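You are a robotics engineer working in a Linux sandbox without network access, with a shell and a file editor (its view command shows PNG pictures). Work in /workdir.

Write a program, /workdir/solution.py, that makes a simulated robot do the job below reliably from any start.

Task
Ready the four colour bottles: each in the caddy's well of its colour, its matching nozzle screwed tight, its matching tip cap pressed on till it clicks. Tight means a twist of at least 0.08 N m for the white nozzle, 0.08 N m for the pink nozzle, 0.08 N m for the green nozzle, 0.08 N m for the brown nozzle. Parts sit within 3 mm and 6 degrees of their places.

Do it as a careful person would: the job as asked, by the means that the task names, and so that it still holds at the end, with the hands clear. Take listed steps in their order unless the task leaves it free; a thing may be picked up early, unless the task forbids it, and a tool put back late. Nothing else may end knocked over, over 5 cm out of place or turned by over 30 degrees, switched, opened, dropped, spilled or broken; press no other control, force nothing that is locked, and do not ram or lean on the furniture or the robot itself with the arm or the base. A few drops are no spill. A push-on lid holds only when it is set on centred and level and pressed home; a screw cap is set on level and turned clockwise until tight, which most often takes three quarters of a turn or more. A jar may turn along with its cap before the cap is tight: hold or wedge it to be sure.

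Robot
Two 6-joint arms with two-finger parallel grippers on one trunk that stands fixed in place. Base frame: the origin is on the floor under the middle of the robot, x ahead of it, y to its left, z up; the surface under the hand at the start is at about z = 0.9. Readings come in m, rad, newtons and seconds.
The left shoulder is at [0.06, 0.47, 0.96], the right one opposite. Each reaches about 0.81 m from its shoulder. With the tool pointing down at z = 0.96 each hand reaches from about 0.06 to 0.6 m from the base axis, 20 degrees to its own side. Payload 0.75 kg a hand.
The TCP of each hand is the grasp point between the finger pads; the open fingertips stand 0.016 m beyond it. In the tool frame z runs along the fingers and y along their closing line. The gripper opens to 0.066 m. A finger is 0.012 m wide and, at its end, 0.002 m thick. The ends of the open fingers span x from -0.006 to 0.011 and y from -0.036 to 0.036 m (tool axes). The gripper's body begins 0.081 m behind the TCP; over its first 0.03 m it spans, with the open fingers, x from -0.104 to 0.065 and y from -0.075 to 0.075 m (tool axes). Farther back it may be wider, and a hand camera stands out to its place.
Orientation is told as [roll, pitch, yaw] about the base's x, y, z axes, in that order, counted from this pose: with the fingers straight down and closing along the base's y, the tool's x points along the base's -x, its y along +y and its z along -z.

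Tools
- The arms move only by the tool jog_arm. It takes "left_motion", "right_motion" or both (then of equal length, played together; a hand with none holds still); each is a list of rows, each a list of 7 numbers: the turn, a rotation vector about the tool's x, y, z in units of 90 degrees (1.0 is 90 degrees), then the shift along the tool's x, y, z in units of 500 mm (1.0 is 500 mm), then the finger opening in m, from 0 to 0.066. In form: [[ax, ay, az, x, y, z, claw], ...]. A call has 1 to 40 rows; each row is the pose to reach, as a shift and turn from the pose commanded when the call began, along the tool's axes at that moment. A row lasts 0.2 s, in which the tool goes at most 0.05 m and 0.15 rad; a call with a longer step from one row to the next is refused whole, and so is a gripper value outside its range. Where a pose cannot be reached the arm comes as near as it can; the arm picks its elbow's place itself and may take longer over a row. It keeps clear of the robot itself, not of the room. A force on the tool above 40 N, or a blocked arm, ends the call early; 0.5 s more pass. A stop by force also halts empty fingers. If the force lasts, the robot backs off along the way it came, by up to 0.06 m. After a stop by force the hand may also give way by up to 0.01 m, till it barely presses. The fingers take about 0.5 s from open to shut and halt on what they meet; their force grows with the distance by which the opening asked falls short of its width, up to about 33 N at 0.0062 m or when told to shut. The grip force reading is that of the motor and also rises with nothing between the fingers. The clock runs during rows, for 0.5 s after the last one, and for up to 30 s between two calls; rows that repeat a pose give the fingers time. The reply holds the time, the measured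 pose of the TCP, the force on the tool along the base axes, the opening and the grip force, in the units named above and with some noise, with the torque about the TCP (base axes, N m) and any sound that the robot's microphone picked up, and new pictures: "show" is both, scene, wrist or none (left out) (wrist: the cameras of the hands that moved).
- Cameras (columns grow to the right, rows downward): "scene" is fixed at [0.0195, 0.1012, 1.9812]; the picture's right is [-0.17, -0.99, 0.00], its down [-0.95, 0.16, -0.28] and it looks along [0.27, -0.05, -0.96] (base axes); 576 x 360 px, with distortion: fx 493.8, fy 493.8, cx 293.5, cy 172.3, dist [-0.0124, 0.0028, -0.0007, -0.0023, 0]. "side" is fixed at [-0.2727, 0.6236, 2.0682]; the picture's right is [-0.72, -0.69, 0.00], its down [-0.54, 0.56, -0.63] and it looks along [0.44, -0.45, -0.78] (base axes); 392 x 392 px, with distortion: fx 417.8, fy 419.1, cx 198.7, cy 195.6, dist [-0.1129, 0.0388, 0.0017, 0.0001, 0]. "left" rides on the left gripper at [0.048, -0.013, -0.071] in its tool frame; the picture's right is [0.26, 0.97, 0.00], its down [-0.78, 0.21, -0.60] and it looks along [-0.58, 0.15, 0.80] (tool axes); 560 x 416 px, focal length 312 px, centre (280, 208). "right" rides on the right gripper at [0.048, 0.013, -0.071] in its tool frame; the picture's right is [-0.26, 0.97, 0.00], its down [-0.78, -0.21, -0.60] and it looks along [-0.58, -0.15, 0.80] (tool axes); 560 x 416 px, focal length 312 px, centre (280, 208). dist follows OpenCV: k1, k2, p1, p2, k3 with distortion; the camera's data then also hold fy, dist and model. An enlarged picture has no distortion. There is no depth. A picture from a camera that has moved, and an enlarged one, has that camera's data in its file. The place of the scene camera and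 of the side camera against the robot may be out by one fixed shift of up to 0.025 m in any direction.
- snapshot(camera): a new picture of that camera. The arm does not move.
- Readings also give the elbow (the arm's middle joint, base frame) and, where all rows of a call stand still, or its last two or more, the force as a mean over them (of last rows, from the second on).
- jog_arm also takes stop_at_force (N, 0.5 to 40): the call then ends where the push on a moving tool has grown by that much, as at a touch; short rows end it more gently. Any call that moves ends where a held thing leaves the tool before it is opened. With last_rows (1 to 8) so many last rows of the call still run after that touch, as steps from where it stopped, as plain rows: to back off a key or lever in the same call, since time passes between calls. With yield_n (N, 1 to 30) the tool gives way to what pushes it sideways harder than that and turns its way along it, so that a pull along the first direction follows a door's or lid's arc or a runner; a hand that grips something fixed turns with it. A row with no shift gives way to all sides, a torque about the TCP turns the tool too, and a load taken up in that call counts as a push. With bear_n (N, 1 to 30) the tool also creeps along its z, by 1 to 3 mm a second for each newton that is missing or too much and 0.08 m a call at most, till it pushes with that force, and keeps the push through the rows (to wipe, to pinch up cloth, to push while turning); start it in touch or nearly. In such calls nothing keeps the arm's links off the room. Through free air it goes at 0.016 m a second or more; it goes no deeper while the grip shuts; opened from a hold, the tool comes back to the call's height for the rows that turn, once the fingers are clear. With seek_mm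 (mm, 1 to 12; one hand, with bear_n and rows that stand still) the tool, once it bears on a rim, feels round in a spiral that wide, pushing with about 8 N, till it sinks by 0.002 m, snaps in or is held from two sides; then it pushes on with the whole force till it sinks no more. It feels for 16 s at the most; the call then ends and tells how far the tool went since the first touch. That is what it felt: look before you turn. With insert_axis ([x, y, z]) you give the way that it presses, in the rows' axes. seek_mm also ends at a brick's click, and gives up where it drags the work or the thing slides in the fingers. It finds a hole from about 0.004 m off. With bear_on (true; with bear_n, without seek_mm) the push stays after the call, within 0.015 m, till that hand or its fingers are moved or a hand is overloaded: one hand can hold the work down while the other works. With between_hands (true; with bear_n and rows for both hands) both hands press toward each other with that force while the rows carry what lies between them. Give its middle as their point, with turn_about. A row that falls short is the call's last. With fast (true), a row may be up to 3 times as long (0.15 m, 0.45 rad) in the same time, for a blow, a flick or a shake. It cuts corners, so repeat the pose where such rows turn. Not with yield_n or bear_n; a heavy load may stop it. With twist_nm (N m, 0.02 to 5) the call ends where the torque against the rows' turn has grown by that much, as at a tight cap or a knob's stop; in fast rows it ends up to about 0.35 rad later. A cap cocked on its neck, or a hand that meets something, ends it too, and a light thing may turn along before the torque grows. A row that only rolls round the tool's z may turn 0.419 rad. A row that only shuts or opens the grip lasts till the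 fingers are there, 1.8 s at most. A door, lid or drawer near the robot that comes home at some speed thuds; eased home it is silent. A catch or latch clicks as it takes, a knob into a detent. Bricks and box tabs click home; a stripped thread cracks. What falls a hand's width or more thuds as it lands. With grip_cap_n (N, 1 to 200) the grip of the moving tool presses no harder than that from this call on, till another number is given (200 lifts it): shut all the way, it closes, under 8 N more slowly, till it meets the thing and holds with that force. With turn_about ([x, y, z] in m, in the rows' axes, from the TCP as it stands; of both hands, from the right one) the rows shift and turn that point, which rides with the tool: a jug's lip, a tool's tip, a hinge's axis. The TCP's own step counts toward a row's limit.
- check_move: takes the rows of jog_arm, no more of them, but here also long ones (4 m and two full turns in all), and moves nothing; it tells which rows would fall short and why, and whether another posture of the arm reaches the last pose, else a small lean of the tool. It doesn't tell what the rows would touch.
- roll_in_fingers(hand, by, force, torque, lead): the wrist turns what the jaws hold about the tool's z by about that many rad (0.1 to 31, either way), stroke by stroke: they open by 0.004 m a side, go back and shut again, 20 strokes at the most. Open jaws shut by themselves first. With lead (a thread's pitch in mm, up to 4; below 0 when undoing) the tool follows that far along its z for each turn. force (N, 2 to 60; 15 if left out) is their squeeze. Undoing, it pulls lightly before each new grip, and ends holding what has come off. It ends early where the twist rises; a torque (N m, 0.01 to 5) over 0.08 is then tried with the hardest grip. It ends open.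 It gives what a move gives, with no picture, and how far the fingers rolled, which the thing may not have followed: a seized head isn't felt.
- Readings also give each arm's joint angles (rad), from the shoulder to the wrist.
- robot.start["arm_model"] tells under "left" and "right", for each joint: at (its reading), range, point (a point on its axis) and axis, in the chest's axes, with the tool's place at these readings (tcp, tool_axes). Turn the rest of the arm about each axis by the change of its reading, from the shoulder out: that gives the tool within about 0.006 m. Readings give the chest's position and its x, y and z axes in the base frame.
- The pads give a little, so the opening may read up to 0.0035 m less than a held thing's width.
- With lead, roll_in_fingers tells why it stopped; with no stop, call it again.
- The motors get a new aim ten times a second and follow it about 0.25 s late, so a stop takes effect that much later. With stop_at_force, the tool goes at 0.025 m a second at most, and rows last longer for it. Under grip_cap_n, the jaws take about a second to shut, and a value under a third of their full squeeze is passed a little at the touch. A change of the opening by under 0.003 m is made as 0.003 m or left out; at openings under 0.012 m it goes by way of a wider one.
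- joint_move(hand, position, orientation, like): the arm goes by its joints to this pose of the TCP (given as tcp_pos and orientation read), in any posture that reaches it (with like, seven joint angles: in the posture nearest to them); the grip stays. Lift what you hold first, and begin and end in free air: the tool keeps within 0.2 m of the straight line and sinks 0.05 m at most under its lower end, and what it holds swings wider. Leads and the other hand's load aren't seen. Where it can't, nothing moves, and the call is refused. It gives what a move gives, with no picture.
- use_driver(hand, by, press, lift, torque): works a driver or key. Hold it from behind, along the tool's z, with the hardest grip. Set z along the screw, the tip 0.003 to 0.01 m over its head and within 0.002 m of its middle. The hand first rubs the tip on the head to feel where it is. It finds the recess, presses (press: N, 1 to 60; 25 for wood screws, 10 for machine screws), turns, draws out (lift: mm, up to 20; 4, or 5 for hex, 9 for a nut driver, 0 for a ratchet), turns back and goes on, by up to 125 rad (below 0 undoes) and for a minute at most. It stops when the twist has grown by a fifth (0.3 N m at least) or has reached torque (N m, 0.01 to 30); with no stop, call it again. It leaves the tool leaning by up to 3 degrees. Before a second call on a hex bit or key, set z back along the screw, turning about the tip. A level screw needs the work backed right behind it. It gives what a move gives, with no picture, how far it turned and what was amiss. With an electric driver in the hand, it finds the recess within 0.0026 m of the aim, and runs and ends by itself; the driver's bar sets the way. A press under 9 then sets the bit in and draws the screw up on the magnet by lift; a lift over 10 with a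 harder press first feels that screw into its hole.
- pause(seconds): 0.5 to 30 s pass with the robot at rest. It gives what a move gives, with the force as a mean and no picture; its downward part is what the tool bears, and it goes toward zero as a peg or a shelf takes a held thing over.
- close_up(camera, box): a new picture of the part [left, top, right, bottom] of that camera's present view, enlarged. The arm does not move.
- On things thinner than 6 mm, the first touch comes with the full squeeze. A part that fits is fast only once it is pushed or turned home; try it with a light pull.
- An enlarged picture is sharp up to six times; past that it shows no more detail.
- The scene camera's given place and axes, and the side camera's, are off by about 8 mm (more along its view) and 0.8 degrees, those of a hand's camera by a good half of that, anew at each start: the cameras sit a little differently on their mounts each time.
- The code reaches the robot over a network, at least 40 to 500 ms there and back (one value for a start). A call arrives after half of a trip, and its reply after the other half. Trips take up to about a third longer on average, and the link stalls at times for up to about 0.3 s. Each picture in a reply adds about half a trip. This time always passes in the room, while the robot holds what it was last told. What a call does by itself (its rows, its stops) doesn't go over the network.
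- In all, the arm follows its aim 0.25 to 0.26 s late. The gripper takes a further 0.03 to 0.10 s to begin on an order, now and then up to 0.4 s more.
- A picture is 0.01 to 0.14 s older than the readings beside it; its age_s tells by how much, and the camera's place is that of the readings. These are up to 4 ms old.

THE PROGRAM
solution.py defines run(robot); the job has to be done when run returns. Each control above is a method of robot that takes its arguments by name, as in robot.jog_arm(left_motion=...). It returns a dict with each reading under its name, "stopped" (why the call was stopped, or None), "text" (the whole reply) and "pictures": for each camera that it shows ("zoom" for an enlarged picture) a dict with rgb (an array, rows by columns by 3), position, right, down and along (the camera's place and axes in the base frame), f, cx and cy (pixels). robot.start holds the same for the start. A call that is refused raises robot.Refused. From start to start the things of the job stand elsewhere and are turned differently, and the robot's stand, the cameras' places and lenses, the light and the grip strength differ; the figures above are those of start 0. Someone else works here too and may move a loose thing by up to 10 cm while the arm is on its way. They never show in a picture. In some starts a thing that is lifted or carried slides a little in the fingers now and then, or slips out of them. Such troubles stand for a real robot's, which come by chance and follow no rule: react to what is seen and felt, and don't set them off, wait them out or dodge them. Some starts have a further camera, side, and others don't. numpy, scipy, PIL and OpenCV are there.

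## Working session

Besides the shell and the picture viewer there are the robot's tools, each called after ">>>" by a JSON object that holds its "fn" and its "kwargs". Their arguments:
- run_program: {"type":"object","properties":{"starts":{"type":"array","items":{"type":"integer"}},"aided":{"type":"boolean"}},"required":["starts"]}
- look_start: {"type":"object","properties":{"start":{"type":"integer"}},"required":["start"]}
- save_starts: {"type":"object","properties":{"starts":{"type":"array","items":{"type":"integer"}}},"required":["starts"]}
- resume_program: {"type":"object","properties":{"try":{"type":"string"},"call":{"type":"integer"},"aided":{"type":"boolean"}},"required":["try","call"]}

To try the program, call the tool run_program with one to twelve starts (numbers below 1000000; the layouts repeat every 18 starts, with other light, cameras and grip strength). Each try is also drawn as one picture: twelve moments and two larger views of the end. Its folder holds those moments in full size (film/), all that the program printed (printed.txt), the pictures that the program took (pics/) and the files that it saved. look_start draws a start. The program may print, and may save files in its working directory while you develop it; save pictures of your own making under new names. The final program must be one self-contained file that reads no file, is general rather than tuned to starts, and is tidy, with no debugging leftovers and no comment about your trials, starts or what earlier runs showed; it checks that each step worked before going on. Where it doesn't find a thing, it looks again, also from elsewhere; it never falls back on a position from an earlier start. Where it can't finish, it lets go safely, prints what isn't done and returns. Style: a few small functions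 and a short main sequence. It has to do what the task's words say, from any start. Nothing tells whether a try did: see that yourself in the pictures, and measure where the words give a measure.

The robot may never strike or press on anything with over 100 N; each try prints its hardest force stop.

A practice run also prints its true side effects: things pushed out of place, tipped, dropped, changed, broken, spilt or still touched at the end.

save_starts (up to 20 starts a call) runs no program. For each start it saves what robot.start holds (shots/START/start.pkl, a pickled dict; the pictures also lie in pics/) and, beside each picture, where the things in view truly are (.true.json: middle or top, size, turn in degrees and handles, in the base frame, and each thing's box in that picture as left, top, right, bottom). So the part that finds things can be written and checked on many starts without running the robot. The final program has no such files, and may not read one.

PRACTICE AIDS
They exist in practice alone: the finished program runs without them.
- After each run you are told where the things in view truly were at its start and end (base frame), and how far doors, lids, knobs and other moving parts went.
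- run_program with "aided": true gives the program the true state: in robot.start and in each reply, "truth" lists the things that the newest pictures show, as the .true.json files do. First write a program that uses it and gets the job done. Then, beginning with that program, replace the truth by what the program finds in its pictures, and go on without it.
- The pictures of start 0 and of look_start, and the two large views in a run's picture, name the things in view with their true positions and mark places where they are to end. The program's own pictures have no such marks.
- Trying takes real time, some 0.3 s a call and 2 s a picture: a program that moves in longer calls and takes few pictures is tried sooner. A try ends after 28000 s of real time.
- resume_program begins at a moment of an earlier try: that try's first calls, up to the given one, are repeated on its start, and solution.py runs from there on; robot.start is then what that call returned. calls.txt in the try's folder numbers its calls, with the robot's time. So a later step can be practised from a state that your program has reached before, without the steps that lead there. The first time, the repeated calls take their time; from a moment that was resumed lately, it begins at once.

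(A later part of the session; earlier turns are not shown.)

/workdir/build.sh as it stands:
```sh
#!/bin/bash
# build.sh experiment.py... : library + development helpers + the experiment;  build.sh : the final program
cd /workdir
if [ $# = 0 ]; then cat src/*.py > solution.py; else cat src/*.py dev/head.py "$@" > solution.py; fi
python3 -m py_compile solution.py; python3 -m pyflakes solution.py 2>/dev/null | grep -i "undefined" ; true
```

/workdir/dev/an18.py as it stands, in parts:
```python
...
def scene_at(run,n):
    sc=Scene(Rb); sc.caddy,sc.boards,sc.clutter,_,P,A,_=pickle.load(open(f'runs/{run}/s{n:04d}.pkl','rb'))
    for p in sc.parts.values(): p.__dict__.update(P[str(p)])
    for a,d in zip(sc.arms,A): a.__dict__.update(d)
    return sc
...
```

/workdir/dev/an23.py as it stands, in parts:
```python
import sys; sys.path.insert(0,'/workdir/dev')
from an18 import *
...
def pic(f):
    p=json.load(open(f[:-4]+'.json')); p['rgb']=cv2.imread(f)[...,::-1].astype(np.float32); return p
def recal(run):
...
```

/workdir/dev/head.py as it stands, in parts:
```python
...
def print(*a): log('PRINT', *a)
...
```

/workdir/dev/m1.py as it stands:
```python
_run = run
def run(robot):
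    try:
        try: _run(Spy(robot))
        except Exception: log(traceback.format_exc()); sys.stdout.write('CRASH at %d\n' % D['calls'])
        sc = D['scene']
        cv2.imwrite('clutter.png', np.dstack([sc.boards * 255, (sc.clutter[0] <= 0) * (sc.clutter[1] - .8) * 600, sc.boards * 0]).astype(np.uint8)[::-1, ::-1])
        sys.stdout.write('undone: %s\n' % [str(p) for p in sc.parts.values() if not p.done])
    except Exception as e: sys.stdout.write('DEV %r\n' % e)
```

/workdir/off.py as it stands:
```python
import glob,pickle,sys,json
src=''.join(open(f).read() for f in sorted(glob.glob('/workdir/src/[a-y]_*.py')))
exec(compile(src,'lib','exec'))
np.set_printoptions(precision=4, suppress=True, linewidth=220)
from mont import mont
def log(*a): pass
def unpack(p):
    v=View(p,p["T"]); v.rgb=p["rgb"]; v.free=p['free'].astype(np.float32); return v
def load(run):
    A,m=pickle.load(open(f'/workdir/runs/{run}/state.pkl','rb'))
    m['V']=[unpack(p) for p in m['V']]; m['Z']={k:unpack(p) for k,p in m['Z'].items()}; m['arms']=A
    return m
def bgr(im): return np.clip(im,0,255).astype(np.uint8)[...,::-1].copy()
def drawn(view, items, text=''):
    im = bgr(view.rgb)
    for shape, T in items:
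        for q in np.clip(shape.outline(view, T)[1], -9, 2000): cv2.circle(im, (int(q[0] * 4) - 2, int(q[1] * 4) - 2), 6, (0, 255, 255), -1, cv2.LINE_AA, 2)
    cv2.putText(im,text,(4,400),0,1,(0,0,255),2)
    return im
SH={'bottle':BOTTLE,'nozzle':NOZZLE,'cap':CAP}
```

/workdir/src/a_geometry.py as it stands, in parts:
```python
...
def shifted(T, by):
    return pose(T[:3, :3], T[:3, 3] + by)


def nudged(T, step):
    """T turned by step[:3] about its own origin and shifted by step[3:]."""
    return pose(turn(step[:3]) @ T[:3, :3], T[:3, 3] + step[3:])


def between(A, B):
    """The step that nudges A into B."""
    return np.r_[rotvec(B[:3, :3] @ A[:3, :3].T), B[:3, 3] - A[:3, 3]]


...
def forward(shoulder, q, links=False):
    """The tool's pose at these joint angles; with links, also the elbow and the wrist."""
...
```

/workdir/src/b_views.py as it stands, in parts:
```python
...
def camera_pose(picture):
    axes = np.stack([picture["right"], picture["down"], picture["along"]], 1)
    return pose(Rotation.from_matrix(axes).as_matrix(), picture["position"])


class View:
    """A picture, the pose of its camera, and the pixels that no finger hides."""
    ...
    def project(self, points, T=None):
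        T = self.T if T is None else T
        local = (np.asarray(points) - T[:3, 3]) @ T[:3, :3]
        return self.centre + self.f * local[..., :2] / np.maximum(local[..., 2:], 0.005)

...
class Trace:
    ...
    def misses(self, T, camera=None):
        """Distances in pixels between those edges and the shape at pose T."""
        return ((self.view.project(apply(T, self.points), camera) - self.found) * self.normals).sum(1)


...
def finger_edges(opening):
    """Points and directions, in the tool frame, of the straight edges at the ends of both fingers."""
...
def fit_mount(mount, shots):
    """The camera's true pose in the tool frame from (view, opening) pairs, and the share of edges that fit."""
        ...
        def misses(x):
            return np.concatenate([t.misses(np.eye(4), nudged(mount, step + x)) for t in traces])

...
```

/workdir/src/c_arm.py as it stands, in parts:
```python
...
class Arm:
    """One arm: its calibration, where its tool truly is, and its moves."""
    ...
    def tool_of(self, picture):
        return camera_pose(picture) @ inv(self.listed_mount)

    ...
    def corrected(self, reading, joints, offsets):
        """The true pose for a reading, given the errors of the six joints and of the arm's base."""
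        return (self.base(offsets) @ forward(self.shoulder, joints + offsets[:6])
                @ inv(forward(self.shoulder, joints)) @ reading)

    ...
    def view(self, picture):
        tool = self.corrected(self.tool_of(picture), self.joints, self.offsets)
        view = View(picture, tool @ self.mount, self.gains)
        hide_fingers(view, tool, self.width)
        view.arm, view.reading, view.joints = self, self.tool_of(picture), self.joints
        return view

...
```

```bash
cd /workdir && cat dev/an18.py | head -30; cat > dev/an26.py <<'EOF'
import sys; sys.path.insert(0,'/workdir/dev')
from an23 import *
for runname in sys.argv[1:]:
  sc,tr=recal(runname)
  for arm in sc.arms:
    ts=[t for t in tr if t.view.arm is arm]
    look=arm.fingers_mount[:3,2]
    def run(parts):
        def res(x):
            c=nudged(sc.caddy,np.r_[0,0,x[17:20],0]); out=[]
            for t in ts:
                f0=t.view.f; t.view.f=f0*(1+x[20]*('f' in parts))
                m=nudged(arm.fingers_mount,x[11:17]+np.r_[0,0,0,look*x[21]*('a' in parts)])
                out.append(t.misses(c,arm.corrected(t.view.reading,t.view.joints,x[:11])@m)); t.view.f=f0
            return np.concatenate(out+[x[:11]*np.r_[120,240,240,40,40,40,500,500,1000,1000,1000],x[11:17]*np.repeat((3000,15000),3),x[17:20]*20,x[20:]])
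        r=least_squares(res,np.zeros(22),x_scale=.01); x=r.x; n=sum(len(t.points) for t in ts)
        return 'rms %.2f pr %3.0f f %5.1f%% a %5.1f'%(np.sqrt(np.mean(r.fun[:n]**2)),(r.fun[n:]**2).sum(),x[20]*100,x[21]*1e3)
    d=between(arm.listed_mount,arm.fingers_mount)
    print(runname[4:],arm.side[0],len(ts),'f %.0f'%ts[0].view.f,'|',run('')[:15],'|',run('f')[:25],'|',run('a'),'|',run('af'),'| cam',(d[3:]@arm.listed_mount[:3,:3]*1e3).round(1),np.degrees(d[:3]).round(1),flush=True)
EOF
./build.sh dev/m1.py; (python3 dev/an26.py 052_start{10,1,2,3,5,6} > v/a.txt 2>&1 &) ; python3 dev/an26.py 052_start{7,11,12,14,15,16} > v/b.txt 2>&1; sleep 5; cat v/a.txt v/b.txt
```

```text
import sys,warnings; sys.path.insert(0,'/workdir'); warnings.simplefilter('ignore')
from off import *
class Rb: Refused=KeyError; start=pickle.load(open('shots/8/start.pkl','rb'))
def scene_at(run,n):
    sc=Scene(Rb); sc.caddy,sc.boards,sc.clutter,_,P,A,_=pickle.load(open(f'runs/{run}/s{n:04d}.pkl','rb'))
    for p in sc.parts.values(): p.__dict__.update(P[str(p)])
    for a,d in zip(sc.arms,A): a.__dict__.update(d)
    return sc
def picture(sc,pts=()):
    im=np.dstack([sc.boards*255,(sc.clutter[0]==0)*(sc.clutter[1]-.8)*500,sc.boards*0]).astype(np.uint8)
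    for P,c in pts:
        for i,j in np.array(cells(P)).T.reshape(-1,2): cv2.circle(im,(int(j),int(i)),1,c,-1)
    return im[::-1,::-1].copy()
if __name__=='__main__':
    sc=scene_at('035_start8',708); p=sc.parts[CAP,'green']; arm,h,rest=plan(sc,p); c,G=best_way(sc,arm,p,p.T,h); print(c,G)
    P,w=bulk(arm,arm.reach(G),h.opening)
    ring=np.array([heading(a)*.03 for a in np.arange(0,6.3,.1)])+[.604,-.582,0]
    a=picture(sc,[(P[P[:,2]<1.1],(0,0,255)),(ring,(255,255,255))])
    sc=scene_at('035_start8',674); p=sc.parts[CAP,'brown']; arm,h,rest=plan(sc,p); c,G=best_way(sc,arm,p,p.T,h); print(c,G)
    P,w=bulk(arm,arm.reach(backed(G)),h.opening)
    b=picture(sc,[(P[P[:,2]<1.],(0,0,255)),(apply(sc.parts[CAP,'white'].T,CAP.points),(255,255,255))])
    cv2.imwrite('v/a.png',np.vstack([a,b]))
start10 r 7 f 312 | rms 0.25 pr  57 | rms 0.25 pr  37 f  -0.4%  | rms 0.25 pr  35 f   0.0% a  -1.2 | rms 0.25 pr  35 f  -0.1% a  -1.0 | cam [-1.5  2.1  2.7] [ 0.2 -0.3  0.3]
start10 l 7 f 312 | rms 0.67 pr 942 | rms 0.41 pr  26 f  -3.2%  | rms 0.27 pr   7 f   0.0% a  -9.1 | rms 0.27 pr   7 f  -0.5% a  -7.9 | cam [ -4.8  -4.3 -10.4] [-0.5  0.   0.5]
start1 r 8 f 312 | rms 0.22 pr  84 | rms 0.24 pr  27 f  -0.5%  | rms 0.24 pr  32 f  -0.0% a  -1.3 | rms 0.24 pr  27 f  -0.5% a  -0.2 | cam [-1.   2.2  1.1] [-0.1 -0.3 -0.4]
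start1 l 5 f 312 | rms 0.28 pr  33 | rms 0.27 pr  18 f  -0.5%  | rms 0.27 pr  22 f   0.0% a  -1.0 | rms 0.26 pr  15 f  -1.1% a   1.6 | cam [-2.1 -6.2 -8.1] [-0.7 -0.1 -0.1]
start2 r 8 f 312 | rms 0.25 pr  48 | rms 0.26 pr  16 f  -0.4%  | rms 0.26 pr  17 f   0.0% a  -1.2 | rms 0.26 pr  16 f  -0.1% a  -0.9 | cam [ 1.4 -0.6 -2.8] [-0.1 -0.3  0.6]
start2 l 4 f 312 | rms 0.28 pr  15 | rms 0.28 pr  14 f  -0.2%  | rms 0.28 pr  14 f   0.0% a  -0.4 | rms 0.28 pr  14 f  -0.2% a  -0.0 | cam [ 0.2  5.1 -5. ] [-0.4 -0.1 -0.4]
start3 r 8 f 312 | rms 0.21 pr  62 | rms 0.21 pr  45 f  -0.3%  | rms 0.21 pr  44 f  -0.0% a  -0.8 | rms 0.21 pr  44 f  -0.1% a  -0.6 | cam [ 0.2 -2.3 -9.6] [-0.4 -0.3 -0.3]
start3 l 5 f 312 | rms 0.26 pr  81 | rms 0.24 pr  15 f  -0.9%  | rms 0.24 pr  11 f   0.0% a  -2.4 | rms 0.24 pr  11 f   0.0% a  -2.5 | cam [3.8 0.1 6.8] [ 0.1 -0.6 -0.4]
start5 r 7 f 312 | rms 0.26 pr 105 | rms 0.27 pr  55 f  -0.5%  | rms 0.27 pr  49 f   0.0% a  -1.5 | rms 0.27 pr  49 f   0.1% a  -1.8 | cam [ 0.5 -3.5  8. ] [-0.1 -0.2 -0.2]
start5 l 7 f 312 | rms 0.26 pr  70 | rms 0.27 pr  18 f  -0.6%  | rms 0.26 pr  14 f  -0.0% a  -1.8 | rms 0.26 pr  14 f  -0.1% a  -1.5 | cam [-0.3 -2.2  9.8] [-0.3 -0.5  0.2]
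start6 r 8 f 312 | rms 0.29 pr  51 | rms 0.28 pr  33 f  -0.4%  | rms 0.28 pr  33 f   0.0% a  -1.0 | rms 0.28 pr  33 f   0.0% a  -1.1 | cam [-1.3  1.9  1.3] [-0.2  0.3 -0.1]
start6 l 5 f 312 | rms 0.29 pr  98 | rms 0.25 pr  10 f  -1.1%  | rms 0.24 pr   7 f   0.0% a  -2.8 | rms 0.24 pr   7 f  -0.0% a  -2.7 | cam [-2.   0.8 13.7] [ 0.1 -0.4  0.4]
start7 r 7 f 312 | rms 0.26 pr  57 | rms 0.25 pr  13 f  -0.6%  | rms 0.26 pr  13 f   0.0% a  -1.5 | rms 0.25 pr  12 f  -0.4% a  -0.4 | cam [-1.5 -2.5  8.1] [0.2 0.3 0.4]
start7 l 7 f 312 | rms 0.28 pr  76 | rms 0.26 pr  27 f  -0.6%  | rms 0.26 pr  25 f   0.0% a  -1.9 | rms 0.26 pr  25 f  -0.2% a  -1.4 | cam [ 3.3 -0.8  6.7] [ 0.2 -0.5  0. ]
start11 r 8 f 312 | rms 0.23 pr  78 | rms 0.23 pr  35 f  -0.5%  | rms 0.24 pr  43 f   0.0% a  -1.2 | rms 0.23 pr  35 f  -0.7% a   0.5 | cam [-0.6  1.2 -0. ] [ 0.1 -0.2  0. ]
start11 l 5 f 312 | rms 0.23 pr  27 | rms 0.23 pr  11 f  -0.4%  | rms 0.22 pr  10 f   0.0% a  -1.2 | rms 0.22 pr  11 f   0.3% a  -2.0 | cam [ 3.2  1.3 -5.5] [-0.  -0.4 -0.5]
start12 r 8 f 312 | rms 0.24 pr  31 | rms 0.22 pr  15 f  -0.4%  | rms 0.22 pr  14 f   0.0% a  -1.3 | rms 0.22 pr  14 f   0.1% a  -1.4 | cam [-1.8 -2.6  0.6] [-0.1  0.5  0.4]
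start12 l 5 f 312 | rms 0.27 pr  72 | rms 0.25 pr  17 f  -0.8%  | rms 0.25 pr  16 f   0.0% a  -2.0 | rms 0.25 pr  16 f  -0.1% a  -1.8 | cam [-0.5  0.2  6.7] [-0.3 -0.1  0.5]
start14 r 7 f 312 | rms 0.25 pr  60 | rms 0.25 pr  26 f  -0.6%  | rms 0.24 pr  23 f   0.0% a  -1.6 | rms 0.24 pr  23 f  -0.0% a  -1.6 | cam [-1.7  2.6  3.3] [-0.1  0.  -0. ]
start14 l 7 f 312 | rms 0.30 pr 116 | rms 0.31 pr  48 f  -0.7%  | rms 0.30 pr  42 f   0.0% a  -2.1 | rms 0.30 pr  42 f   0.0% a  -2.3 | cam [ 0.6 -0.1  8.4] [ 0.  -0.7 -0.5]
start15 r 8 f 312 | rms 0.26 pr 146 | rms 0.26 pr  28 f  -1.0%  | rms 0.28 pr  40 f   0.0% a  -2.3 | rms 0.26 pr  28 f  -1.1% a   0.6 | cam [2.  2.5 3.1] [-0.   0.2 -0.2]
start15 l 2 f 312 | rms 0.24 pr  11 | rms 0.24 pr  10 f   0.3%  | rms 0.24 pr  11 f   0.0% a   0.9 | rms 0.24 pr  10 f   0.4% a  -0.5 | cam [ 0.3 -3.   3.4] [ 0.  -0.2 -0.3]
start16 r 8 f 312 | rms 0.23 pr  31 | rms 0.21 pr   6 f  -0.5%  | rms 0.22 pr   8 f  -0.0% a  -1.2 | rms 0.21 pr   6 f  -0.5% a  -0.1 | cam [-1.9 -1.3 -2.8] [ 0.3 -0.1 -0.2]
start16 l 6 f 312 | rms 0.26 pr  88 | rms 0.24 pr  32 f  -0.7%  | rms 0.24 pr  32 f  -0.0% a  -1.9 | rms 0.24 pr  31 f  -0.6% a  -0.4 | cam [-0.1 -2.   6.8] [-0.1 -0.8  0. ]
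```

```bash
cd /workdir && cat > dev/an27.py <<'EOF'
import sys; sys.path.insert(0,'/workdir/dev')
from an23 import *
run='052_start10'; n=int(sorted(glob.glob(f'runs/{run}/s0*.pkl'))[0][-8:-4]); sc=scene_at(run,n); arm=sc.arms[1]
P=[pic(f'runs/{run}/pics/{n}_left.png') for n in ('006','007')]
ims=[]
far=shifted(arm.fingers_mount,-.008*arm.fingers_mount[:3,2])
for p,w in zip(P,(.036,.066)):
    v=View(p,np.eye(4)); im=cv2.resize(bgr(p['rgb']*1.8),None,fx=3,fy=3,interpolation=cv2.INTER_CUBIC)
    for m,c in ((arm.fingers_mount,(0,255,255)),(far,(0,0,255))):
      for q in v.project(finger_edges(w)[0],m): cv2.circle(im,(int(q[0]*12)-2,int(q[1]*12)-2),6,c,-1,cv2.LINE_AA,2)
    ims.append(im[450:])
cv2.imwrite('v/m.png',np.vstack(ims))
for start in (arm.listed_mount,far):
    m,s=fit_mount(start,[(View(P[1],np.eye(4)),.066),(View(P[0],np.eye(4)),.036)]); d=between(arm.listed_mount,m); print(s,np.degrees(d[:3]),d[3:]@arm.listed_mount[:3,:3]*1e3)
EOF
python3 dev/an27.py; head -12 runs/052_start10/calls.txt | cut -c1-200; grep -n "closed in\|lowered" runs/052_start10/log.txt | head -30
```

```text
0.9722222222222222 [-0.457   0.0504  0.4568] [ -4.7866  -4.2883 -10.5006]
0.9722222222222222 [-0.4581  0.0465  0.4574] [ -4.7865  -4.2944 -10.5037]
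1 3.9 s jog_arm
2 5.0 s jog_arm
3 6.3 s jog_arm
4 7.8 s jog_arm
5 8.9 s jog_arm
6 10.2 s jog_arm
7 15.2 s jog_arm
8 17.0 s jog_arm
9 17.1 s snapshot
10 23.7 s jog_arm
11 23.8 s snapshot
12 27.9 s jog_arm
21: 114   251  closed in [-0.1  0.5  0.5] left p [ 435.5  259.4 1028.9] F [0.5 0.  2.1] M [ 0.03  0.03 -0.07] w 33.8
27: 131   285  lowered 7.0 off [-0.   1.8  7.9] left p [ 426.9 -139.6 1038.1] F [1.2 0.8 9. ] M [ 0.07 -0.05 -0.06] w 20.9
31: 146   308  lowered 6.3 off [ 0.8 -0.2  7.2] left p [ 429.8 -140.9 1037.9] F [ 3.2 -5.3 12. ] M [-0.02 -0.08  0.01] w 20.9
35: 161   330  lowered 6.9 off [0.1 1.8 7.8] left p [ 426.9 -136.6 1038.5] F [ 3.1 -2.7 10.2] M [-0.1  -0.11  0.02] w 20.9
39: 176   352  lowered 6.7 off [-0.7  0.1  7.6] left p [ 425.7 -138.8 1038.3] F [ 3.1 -4.1 11.7] M [ 0.1  -0.01  0.07] w 20.9
43: 191   374  lowered 6.4 off [-1.6  0.8  7.4] left p [ 427.  -137.4 1038.4] F [ 1.5 -2.1  9.4] M [ 0.03  0.04 -0.05] w 20.9
48: 204   393  lowered 6.3 off [0.5 1.1 7.2] left p [ 425.8 -140.  1037.8] F [ 1.6 -2.7 11. ] M [-0.06 -0.13  0.02] w 20.9
53: 218   414  lowered 6.1 off [ 3.8 -8.   7.1] left p [ 435.  -153.1 1037.8] F [-1.9  1.7 10.1] M [-0.04 -0.01 -0.05] w 20.2
57: 232   440  lowered 0.7 off [-0.1 -0.2  0.7] left p [ 444.1  263.8 1028.2] F [0.1 0.4 1.8] M [ 0.13  0.08 -0.01] w 20.2
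61: 244   464  closed in [ 0.7  0.3 -0.1] left p [ 436.7  265.4 1028.1] F [ 1.  -0.5  1.2] M [0.02 0.04 0.  ] w 33.8
67: 263   500  lowered 6.6 off [-0.6  0.9  7.6] left p [ 427.4 -141.  1036.3] F [ 1.5 -2.8 10.7] M [-0.08 -0.1  -0.02] w 20.9
71: 277   521  lowered 5.6 off [-1.3 -0.8  6.6] left p [ 428.7 -143.2 1036.1] F [ 1.6 -0.4  9.6] M [-0.07 -0.15 -0.01] w 20.5
75: 288   536  lowered 6.5 off [-1.2  0.3  7.5] left p [ 426.2 -139.3 1037. ] F [ 1.3 -0.5  9.7] M [-0.12 -0.2   0.03] w 20.5
79: 303   558  lowered 5.6 off [-1.7  0.3  6.5] left p [ 427.2 -140.7 1036.3] F [ 3.3 -4.8 10.6] M [-0.05 -0.04  0.  ] w 20.5
83: 318   580  lowered 5.8 off [-2.9 -0.4  6.7] left p [ 426.3 -140.4 1036.6] F [ 2.1 -2.1 11. ] M [-0.22 -0.05  0.03] w 20.5
87: 333   603  lowered 6.3 off [-0.2  0.2  7.2] left p [ 426.1 -142.2 1036.3] F [ 3.1 -5.3 11.6] M [0.11 0.11 0.02] w 20.5
91: 348   625  lowered 5.3 off [-3.1  1.3  6.3] left p [ 427.7 -143.2 1035.5] F [0.1 0.4 8.4] M [-0.2   0.   -0.01] w 20.2
95: 361   644  lowered 6.1 off [-0.8  0.6  7. ] left p [ 425.7 -139.2 1036.4] F [ 5.2 -8.4 10. ] M [-0.01 -0.1   0.06] w 19.8
99: 377   673  lowered 1.1 off [-0.5 -0.4  2. ] left p [ 443.6  264.1 1026.9] F [1.3 1.3 3.9] M [0.18 0.06 0.02] w 19.8
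103: 389   697  closed in [-0.1 -0.1 -0.1] left p [ 435.7  264.3 1028.7] F [ 0.  -0.3  1.1] M [ 0.03  0.08 -0.04] w 33.8
108: 408   734  lowered 6.2 off [-2.5 -0.2  7.2] left p [ 424.6 -141.8 1036.9] F [ 1.8 -3.7 11.4] M [ 0.11 -0.15  0.01] w 20.9
112: 423   756  lowered 6.0 off [-3.5  0.5  7. ] left p [ 425.3 -141.9 1037. ] F [-0.6  0.2  8.7] M [ 0.07 -0.08 -0.04] w 20.9
116: 436   775  lowered 6.0 off [-0.6 -0.3  7. ] left p [ 424.5 -140.5 1036.9] F [ 1.1 -3.4  9.1] M [-0.08 -0.06 -0.09] w 20.9
120: 451   797  lowered 6.4 off [-2.1 -0.3  7.4] left p [ 425.5 -141.8 1036.9] F [ 1.8 -3.6 11. ] M [ 0.11 -0.11 -0.05] w 20.5
124: 466   819  lowered 6.1 off [-2.7 -0.9  7.1] left p [ 426.2 -141.  1036.8] F [ 1.1 -3.  11.2] M [ 0.04 -0.12 -0.02] w 20.5
128: 477   835  lowered 6.5 off [-0.4 -0.   7.4] left p [ 427.4 -142.2 1037.3] F [ 1.4 -0.9 10.1] M [ 0.09 -0.17  0.05] w 20.5
132: 492   858  lowered 6.3 off [-2.2 -0.5  7.3] left p [ 429.2 -144.5 1037.3] F [-2.1  2.3  9.2] M [-0.05 -0.02 -0.01] w 20.5
136: 504   874  lowered 8.1 off [-1.2 -0.5  9. ] left p [ 425.3 -138.3 1037.5] F [ 2.7 -4.  12.2] M [ 0.04 -0.12  0.02] w 20.5
142: 520   900  lowered 1.2 off [-0.8 -1.3  2.1] left p [ 443.3  265.6 1027.9] F [ 1.6  0.  11.5] M [ 0.08  0.01 -0.03] w 20.5
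146: 533   925  closed in [-0.3 -0.6 -0.8] left p [ 435.5  264.1 1028.1] F [0.  1.  2.3] M [0.02 0.01 0.01] w 33.8
```

View /workdir/v/m.png

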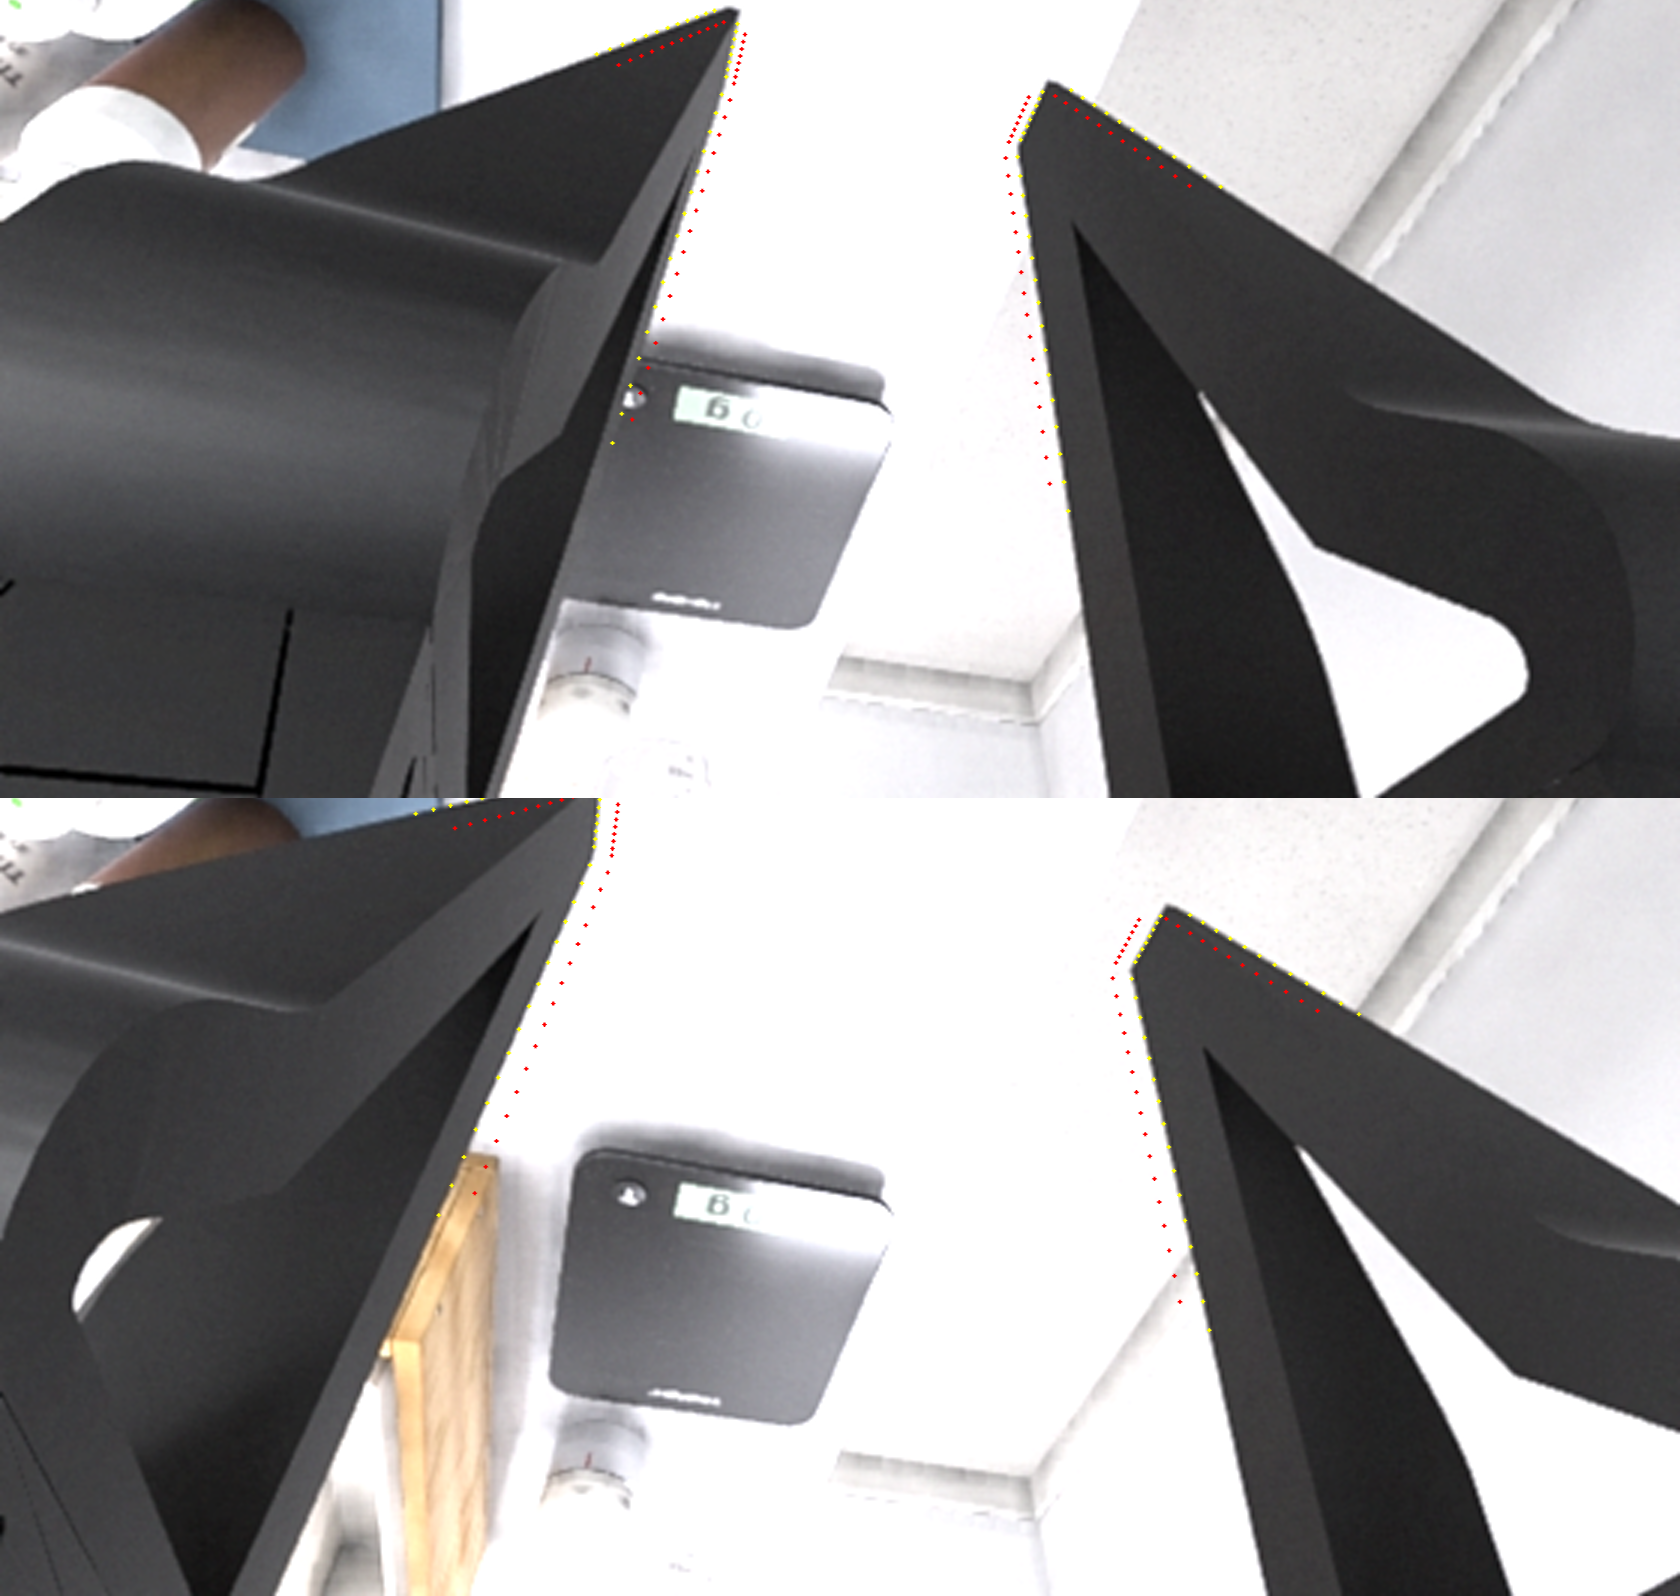

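```bash
cd /workdir && ls shots | tr '\n' ' '; cat > dev/an28.py <<'EOF'
import sys; sys.path.insert(0,'/workdir/dev')
from an23 import *
for f in sorted(glob.glob('shots/*/start.pkl'),key=lambda s:int(s.split('/')[1])):
    class R: Refused=KeyError; start=pickle.load(open(f,'rb'))
    out=[]
    for side in ('right','left'):
        a=Arm(R,side); b=a.biases[0]
        out.append('%s f %.1f c %.0f %.0f bias %s %s'%(side[0],R.start['pictures'][side]['f'],R.start['pictures'][side]['cx'],R.start['pictures'][side]['cy'],np.degrees(b[:3]).round(1),(b[3:]*1e3).round(1)))
    print(f.split('/')[1],*out)
EOF
python3 dev/an28.py
```

```text
0 1 10 11 12 13 14 15 16 17 2 3 4 5 6 7 8 9 0 r f 312.4 c 280 208 bias [0. 0. 0.] [-0.7 -0.4  0.2] l f 312.4 c 280 208 bias [ 0.1 -0.   0. ] [-0.3 -0.1  0.5]
1 r f 312.4 c 280 208 bias [-0.  -0.   0.1] [ 0.1 -1.2 -0. ] l f 312.4 c 280 208 bias [0.  0.  0.1] [-0.3 -0.4  0.1]
2 r f 312.4 c 280 208 bias [-0.   0.1 -0. ] [0.1 1.  0.1] l f 312.4 c 280 208 bias [-0.1 -0.  -0.1] [-1.3  0.1 -0.9]
3 r f 312.4 c 280 208 bias [-0.   0.1 -0. ] [-1.1  0.6  0. ] l f 312.4 c 280 208 bias [-0.   0.1 -0.1] [-0.5  0.5  0.6]
4 r f 312.4 c 280 208 bias [-0. -0.  0.] [ 0.7 -0.9  0.2] l f 312.4 c 280 208 bias [0. 0. 0.] [ 0.3 -0.5  0. ]
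5 r f 312.4 c 280 208 bias [0.1 0.  0. ] [-0.9 -0.2 -0. ] l f 312.4 c 280 208 bias [ 0.1  0.  -0.1] [-0.6  0.   0.1]
6 r f 312.4 c 280 208 bias [-0.1  0.  -0. ] [-0.1  1.2  0.2] l f 312.4 c 280 208 bias [-0.   0.  -0.1] [0.  0.4 0.3]
7 r f 312.4 c 280 208 bias [-0. -0. -0.] [-1.2 -1.4  0.1] l f 312.4 c 280 208 bias [-0.1  0.  -0.1] [-0.  -0.5  0.2]
8 r f 312.4 c 280 208 bias [-0.  -0.1  0. ] [ 1.1 -0.1 -0.1] l f 312.4 c 280 208 bias [ 0.  -0.1 -0. ] [0.4 0.2 0.3]
9 r f 312.4 c 280 208 bias [ 0.1 -0.   0.1] [-0.8  0.1 -0.1] l f 312.4 c 280 208 bias [0.1 0.  0. ] [-0.4  0.   0.1]
10 r f 312.4 c 280 208 bias [ 0.  -0.1  0. ] [-1.  -0.5  0.2] l f 312.4 c 280 208 bias [-0.  -0.1  0. ] [ 4.4  1.1 -6.3]
11 r f 312.4 c 280 208 bias [-0.1  0.1 -0. ] [-0.7  0.6  0. ] l f 312.4 c 280 208 bias [-0.1 -0.  -0.1] [-0.2  0.4 -0.1]
12 r f 312.4 c 280 208 bias [ 0.  -0.   0.1] [ 0.3 -1.   0.1] l f 312.4 c 280 208 bias [-0.   0.   0.1] [ 0.3 -0.4  0.5]
13 r f 312.4 c 280 208 bias [-0.  0.  0.] [ 0.4  0.5 -1.6] l f 312.4 c 280 208 bias [0.  0.  0.2] [-0.4  0.5 -0.3]
14 r f 312.4 c 280 208 bias [-0.  -0.1 -0.1] [-1.2 -0.9  0.3] l f 312.4 c 280 208 bias [-0.   0.  -0.1] [-0.5 -0.6 -0.1]
15 r f 312.4 c 280 208 bias [-0.1  0.1 -0. ] [-0.3  0.9  0. ] l f 312.4 c 280 208 bias [-0.   0.  -0.1] [-0.2  0.2  0.3]
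16 r f 312.4 c 280 208 bias [-0.1  0.  -0. ] [ 0.3 -1.2  0.2] l f 312.4 c 280 208 bias [-0.1  0.1 -0. ] [ 0.  -0.4  0.4]
17 r f 312.4 c 280 208 bias [0. 0. 0.] [ 1.   0.4 -0.1] l f 312.4 c 280 208 bias [-0. -0. -0.] [0.5 0.1 0.2]
```

```bash
cd /workdir && cat > dev/an28.py <<'EOF'
import sys; sys.path.insert(0,'/workdir/dev')
from an23 import *
for f in sorted(glob.glob('shots/*/start.pkl'),key=lambda s:int(s.split('/')[1])):
    class R: Refused=KeyError; start=pickle.load(open(f,'rb'))
    out=[]
    for side in ('right','left'):
        a=Arm(R,side); p=R.start['pictures'][side]; F=forward(a.shoulder,a.joints)
        b=between(F@a.listed_mount,camera_pose(p)); C=camera_pose(p)[:3,:3]
        m=R.start['arm_model'][side]; t=np.add(m['tcp'],R.start['chest position'])
        out.append('%s %s %s  model %s'%(side[0],np.degrees(b[:3]).round(2),(b[3:]@C*1e3).round(1),((t-a.tool_of(p)[:3,3])@C*1e3).round(1)))
    print(f.split('/')[1],*out)
print({k:v for k,v in R.start.items() if k.startswith('left')},R.start['arm_model']['left'],{k:v for k,v in p.items() if k!='rgb'})
print(R.start['text'][:600])
EOF
python3 dev/an28.py
```

```text
0 r [ 0.1  -0.09 -0.01] [-0.8 -0.1 -0.5]  model [0.6 0.3 0.3] l [ 0.07 -0.11  0.11] [-0.2 -0.1 -0.5]  model [ 0.1 -0.   0.3]
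1 r [-0.01  0.04  0.16] [-1.2 -0.4  0.1]  model [ 1.1 -0.  -0.2] l [ 0.01 -0.01  0.13] [-0.4 -0.2 -0.3]  model [0.3 0.2 0.3]
2 r [ 0.03 -0.06 -0.07] [ 1.2  0.5 -0.7]  model [-1.2 -0.1  0.4] l [-0.14 -0.05  0.02] [ 0.6 -0.7 -0.6]  model [-0.3  1.1  0.1]
3 r [-0.07  0.04 -0.07] [-0.  -0.9 -0.5]  model [-0.2  1.   0.8] l [-0.03 -0.04 -0.05] [ 0.3  0.1 -0.6]  model [-0.5 -0.   0.5]
4 r [ 0.07 -0.05  0.07] [-0.6  0.5  0.1]  model [ 0.7 -0.8 -0.3] l [-0.05 -0.06  0.06] [-0.6  0.3  0. ]  model [ 0.3 -0.3  0.1]
5 r [ 0.02  0.   -0.05] [-1.  -0.7 -0.7]  model [0.7 0.8 0.7] l [ 0.05 -0.1  -0.07] [-0.  -0.2 -0.5]  model [-0.1  0.3  0.4]
6 r [ 0.   -0.1  -0.04] [ 1.  -0.1 -0.7]  model [-1.1  0.1  0.5] l [ 0.02 -0.04 -0.  ] [ 0.6  0.6 -0.1]  model [-0.3 -0.3  0.3]
7 r [-0.09 -0.01 -0.06] [-1.6 -0.9 -0.4]  model [1.6 0.8 0.5] l [-0.07 -0.1  -0.07] [-0.5 -0.2 -0.2]  model [0.5 0.2 0.2]
8 r [ 0.05 -0.08 -0.03] [0.5 0.9 0.6]  model [-0.3 -0.9 -0.7] l [ 0.03 -0.15  0.14] [ 0.5  0.5 -0.3]  model [-0.1 -0.5 -0.1]
9 r [ 0.07 -0.04 -0.06] [-0.4 -0.7 -0.2]  model [0.5 0.6 0.5] l [ 0.08 -0.09  0.11] [-0.3 -0.3 -0.6]  model [0.2 0.1 0.4]
10 r [ 0.04 -0.21 -0.07] [-0.8 -0.6 -0.6]  model [0.7 0.7 0.5] l [-0.02 -0.1   0.09] [-0.2 -0.5  8.3]  model [ 0.1  0.1 -7.9]
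11 r [-0.17  0.02 -0.09] [ 0.7 -0.8  0.4]  model [-0.4  0.7  0.3] l [-0.08 -0.03  0.04] [0.4 0.3 0.7]  model [-0.3 -0.1 -0.2]
12 r [-0.08 -0.03  0.07] [-0.7  0.   1. ]  model [ 0.9 -0.4 -0.3] l [-0.02 -0.06  0.12] [-0.4  0.1  0.1]  model [ 0.4 -0.2 -0. ]
13 r [-0.03 -0.05 -0.04] [-0.1 -0.4  1.6]  model [-0.1  0.6 -1.3] l [ 0.01 -0.    0.09] [ 0.  -0.4  0.1]  model [-0.3  0.3  0.2]
14 r [ 0.01 -0.03 -0.19] [-1.  -0.8 -0.7]  model [1.1 0.6 0.9] l [-0.01 -0.01  0.03] [-0.1 -0.6 -0.4]  model [0.4 0.4 0.4]
15 r [-0.07 -0.06  0.07] [ 0.9 -0.7 -0.5]  model [-0.7  0.4  0.4] l [-0.13 -0.   -0.  ] [ 0.7 -0.1 -0.7]  model [-0.5 -0.   0.3]
16 r [ 0.02 -0.1   0.03] [-1.   0.3  0.1]  model [ 1.  -0.4 -0.5] l [-0.11 -0.03 -0.  ] [-0.3  0.  -0.1]  model [ 0.5 -0.1 -0.1]
17 r [-0.02 -0.11 -0.08] [0.5 0.7 0.6]  model [-0.5 -0.7 -0.5] l [ 0.03 -0.07  0.01] [0.1 0.5 0.1]  model [ 0.1 -0.5 -0.1]
{'left_tcp_pos': [0.2788, 0.08, 1.1241], 'left_orientation': [0.018, 0.011, -0.005], 'left_wrist_force': [0.7, 0.1, 0.2], 'left_ft_torque': [-0.01, 0.02, 0.0], 'left_gripper_width': 0.0659, 'left_finger_force': 0.1, 'left_joint angles': [1.059, 0.405, 0.0, 0.785, 0.002, 1.972, 1.054], 'left_elbow': [0.1451, 0.3188, 1.212]} {'at': [1.05889, 0.40439, 0.0, 0.78592, 0.00157, 1.97222, 1.05366], 'range': [[-3.05433, 3.05433], [-1.81514, 1.22173], [0.0, 0.0], [0.03491, 3.10669], [-3.05433, 3.05433], [-1.8326, 2.19911], [-3.05433, 3.05433]], 'point': [[0.06, 0.47, -0.0481], [0.06, 0.47, 0.0], [0.06, 0.47, 0.0], [0.1446, 0.3194, 0.2524], [0.2356, 0.1575, 0.3267], [0.281, 0.0765, 0.3638], [0.2798, 0.0784, 0.2591]], 'axis': [[0.0, 0.0, -1.0], [0.8719, 0.4898, 0.0], [0.0, 0.0, 0.0], [0.8719, 0.4898, 0.0], [-0.4547, 0.8095, -0.3715], [0.8721, 0.4893, -0.0014], [0.0114, -0.0174, 0.9998]], 'slides': [False, False,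 False, False, False, False, False], 'tcp': [0.2788, 0.08, 0.1641], 'tool_axes': [[-0.9999, 0.005, 0.0106], [0.0052, 0.9998, 0.0173], [-0.0106, 0.0174, -0.9998]]} {'position': array([0.2319, 0.0664, 1.1955]), 'right': array([-0.2507,  0.9679,  0.0195]), 'down': array([0.783, 0.191, 0.592]), 'along': array([ 0.5692,  0.1637, -0.8057]), 'f': 312.4, 'cx': 280.0, 'cy': 208.0, 'age_s': 0.048}
t: 0.0
left_tcp_pos: [0.2788, 0.08, 1.1241]
left_orientation: [0.018, 0.011, -0.005]
left_wrist_force: [0.7, 0.1, 0.2]
left_ft_torque: [-0.01, 0.02, 0.0]
left_gripper_width: 0.0659
left_finger_force: 0.1
left_joint angles: [1.059, 0.405, 0.0, 0.785, 0.002, 1.972, 1.054]
left_elbow: [0.1451, 0.3188, 1.212]
right_tcp_pos: [0.3049, -0.1787, 1.1252]
right_orientation: [-0.014, 0.012, 0.003]
right_wrist_force: [1.0, 1.0, 0.0]
right_ft_torque: [-0.01, -0.01, -0.01]
right_gripper_width: 0.0659
right_finger_force: 0.0
right_joint angles: [0.871, 0.115, 0.0, 1.208, 0.002, 1.838, 0.867]
right_elbow: [0.
```

```bash
cd /workdir && cat > dev/an29.py <<'EOF'
import sys; sys.path.insert(0,'/workdir/dev')
from an23 import *
for run in ('052_start1','052_start7','052_start14','052_start10','046_start13'):
    n=int(sorted(glob.glob(f'runs/{run}/s*.pkl'))[-2][-8:-4]); sc=scene_at(run,n)
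    for a in sc.arms:
        b=np.array(a.biases); print(run,a.side,len(b),np.degrees(b[:,:3].mean(0)).round(2),np.degrees(b[:,:3].std(0)).round(2),(b[:,3:].mean(0)*1e3).round(2),(b[:,3:].std(0)*1e3).round(2))
EOF
python3 dev/an29.py; grep -n "biases" src/*.py dev/head.py
```

```text
052_start1 right 3 [ 0.01 -0.    0.11] [0.01 0.02 0.01] [-0.1  -1.22 -0.04] [0.12 0.04 0.03]
052_start1 left 3 [0.03 0.03 0.07] [0.03 0.02 0.01] [-0.34 -0.43  0.17] [0.01 0.01 0.03]
052_start7 right 3 [-0.04 -0.   -0.06] [0.01 0.05 0.04] [-0.97 -1.28  0.09] [0.2  0.08 0.06]
052_start7 left 3 [-0.04  0.   -0.1 ] [0.02 0.04 0.01] [-0.31 -0.54  0.16] [0.2  0.04 0.02]
052_start14 right 3 [-0.06 -0.02 -0.07] [0.01 0.04 0.  ] [-1.24 -0.76  0.27] [0.04 0.13 0.07]
052_start14 left 3 [-0.02  0.01 -0.07] [0.01 0.01 0.01] [-0.51 -0.53  0.02] [0.1  0.07 0.14]
052_start10 right 3 [-0.03 -0.12  0.05] [0.03 0.04 0.04] [-1.01 -0.6   0.16] [0.01 0.16 0.14]
052_start10 left 3 [-0.01 -0.11  0.01] [0.01 0.02 0.01] [ 4.45  0.99 -6.3 ] [0.05 0.09 0.06]
046_start13 right 3 [0.   0.03 0.09] [0.03 0.01 0.04] [ 0.51  0.29 -1.28] [0.13 0.12 0.22]
046_start13 left 3 [0.   0.01 0.08] [0.04 0.03 0.05] [-0.27  0.46  0.03] [0.18 0.04 0.23]
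src/c_arm.py:21:        self.mount, self.offsets, self.biases, self.gains = self.listed_mount, np.zeros(11), [], 1.0
src/c_arm.py:34:            self.biases.append(between(self.reading, self.tool_of(reply["pictures"][self.side])))
src/c_arm.py:35:        if self.biases:
src/c_arm.py:36:            self.reading = nudged(self.reading, np.mean(self.biases, 0))
dev/head.py:91:                 [{k: v for k, v in a.__dict__.items() if k in ('mount', 'offsets', 'biases', 'aim', 'opening', 'lead', 'fingers_mount', 'goal', 'trim', 'gains')} for a in scene.arms], D['calls']), open(name, 'wb'))
```

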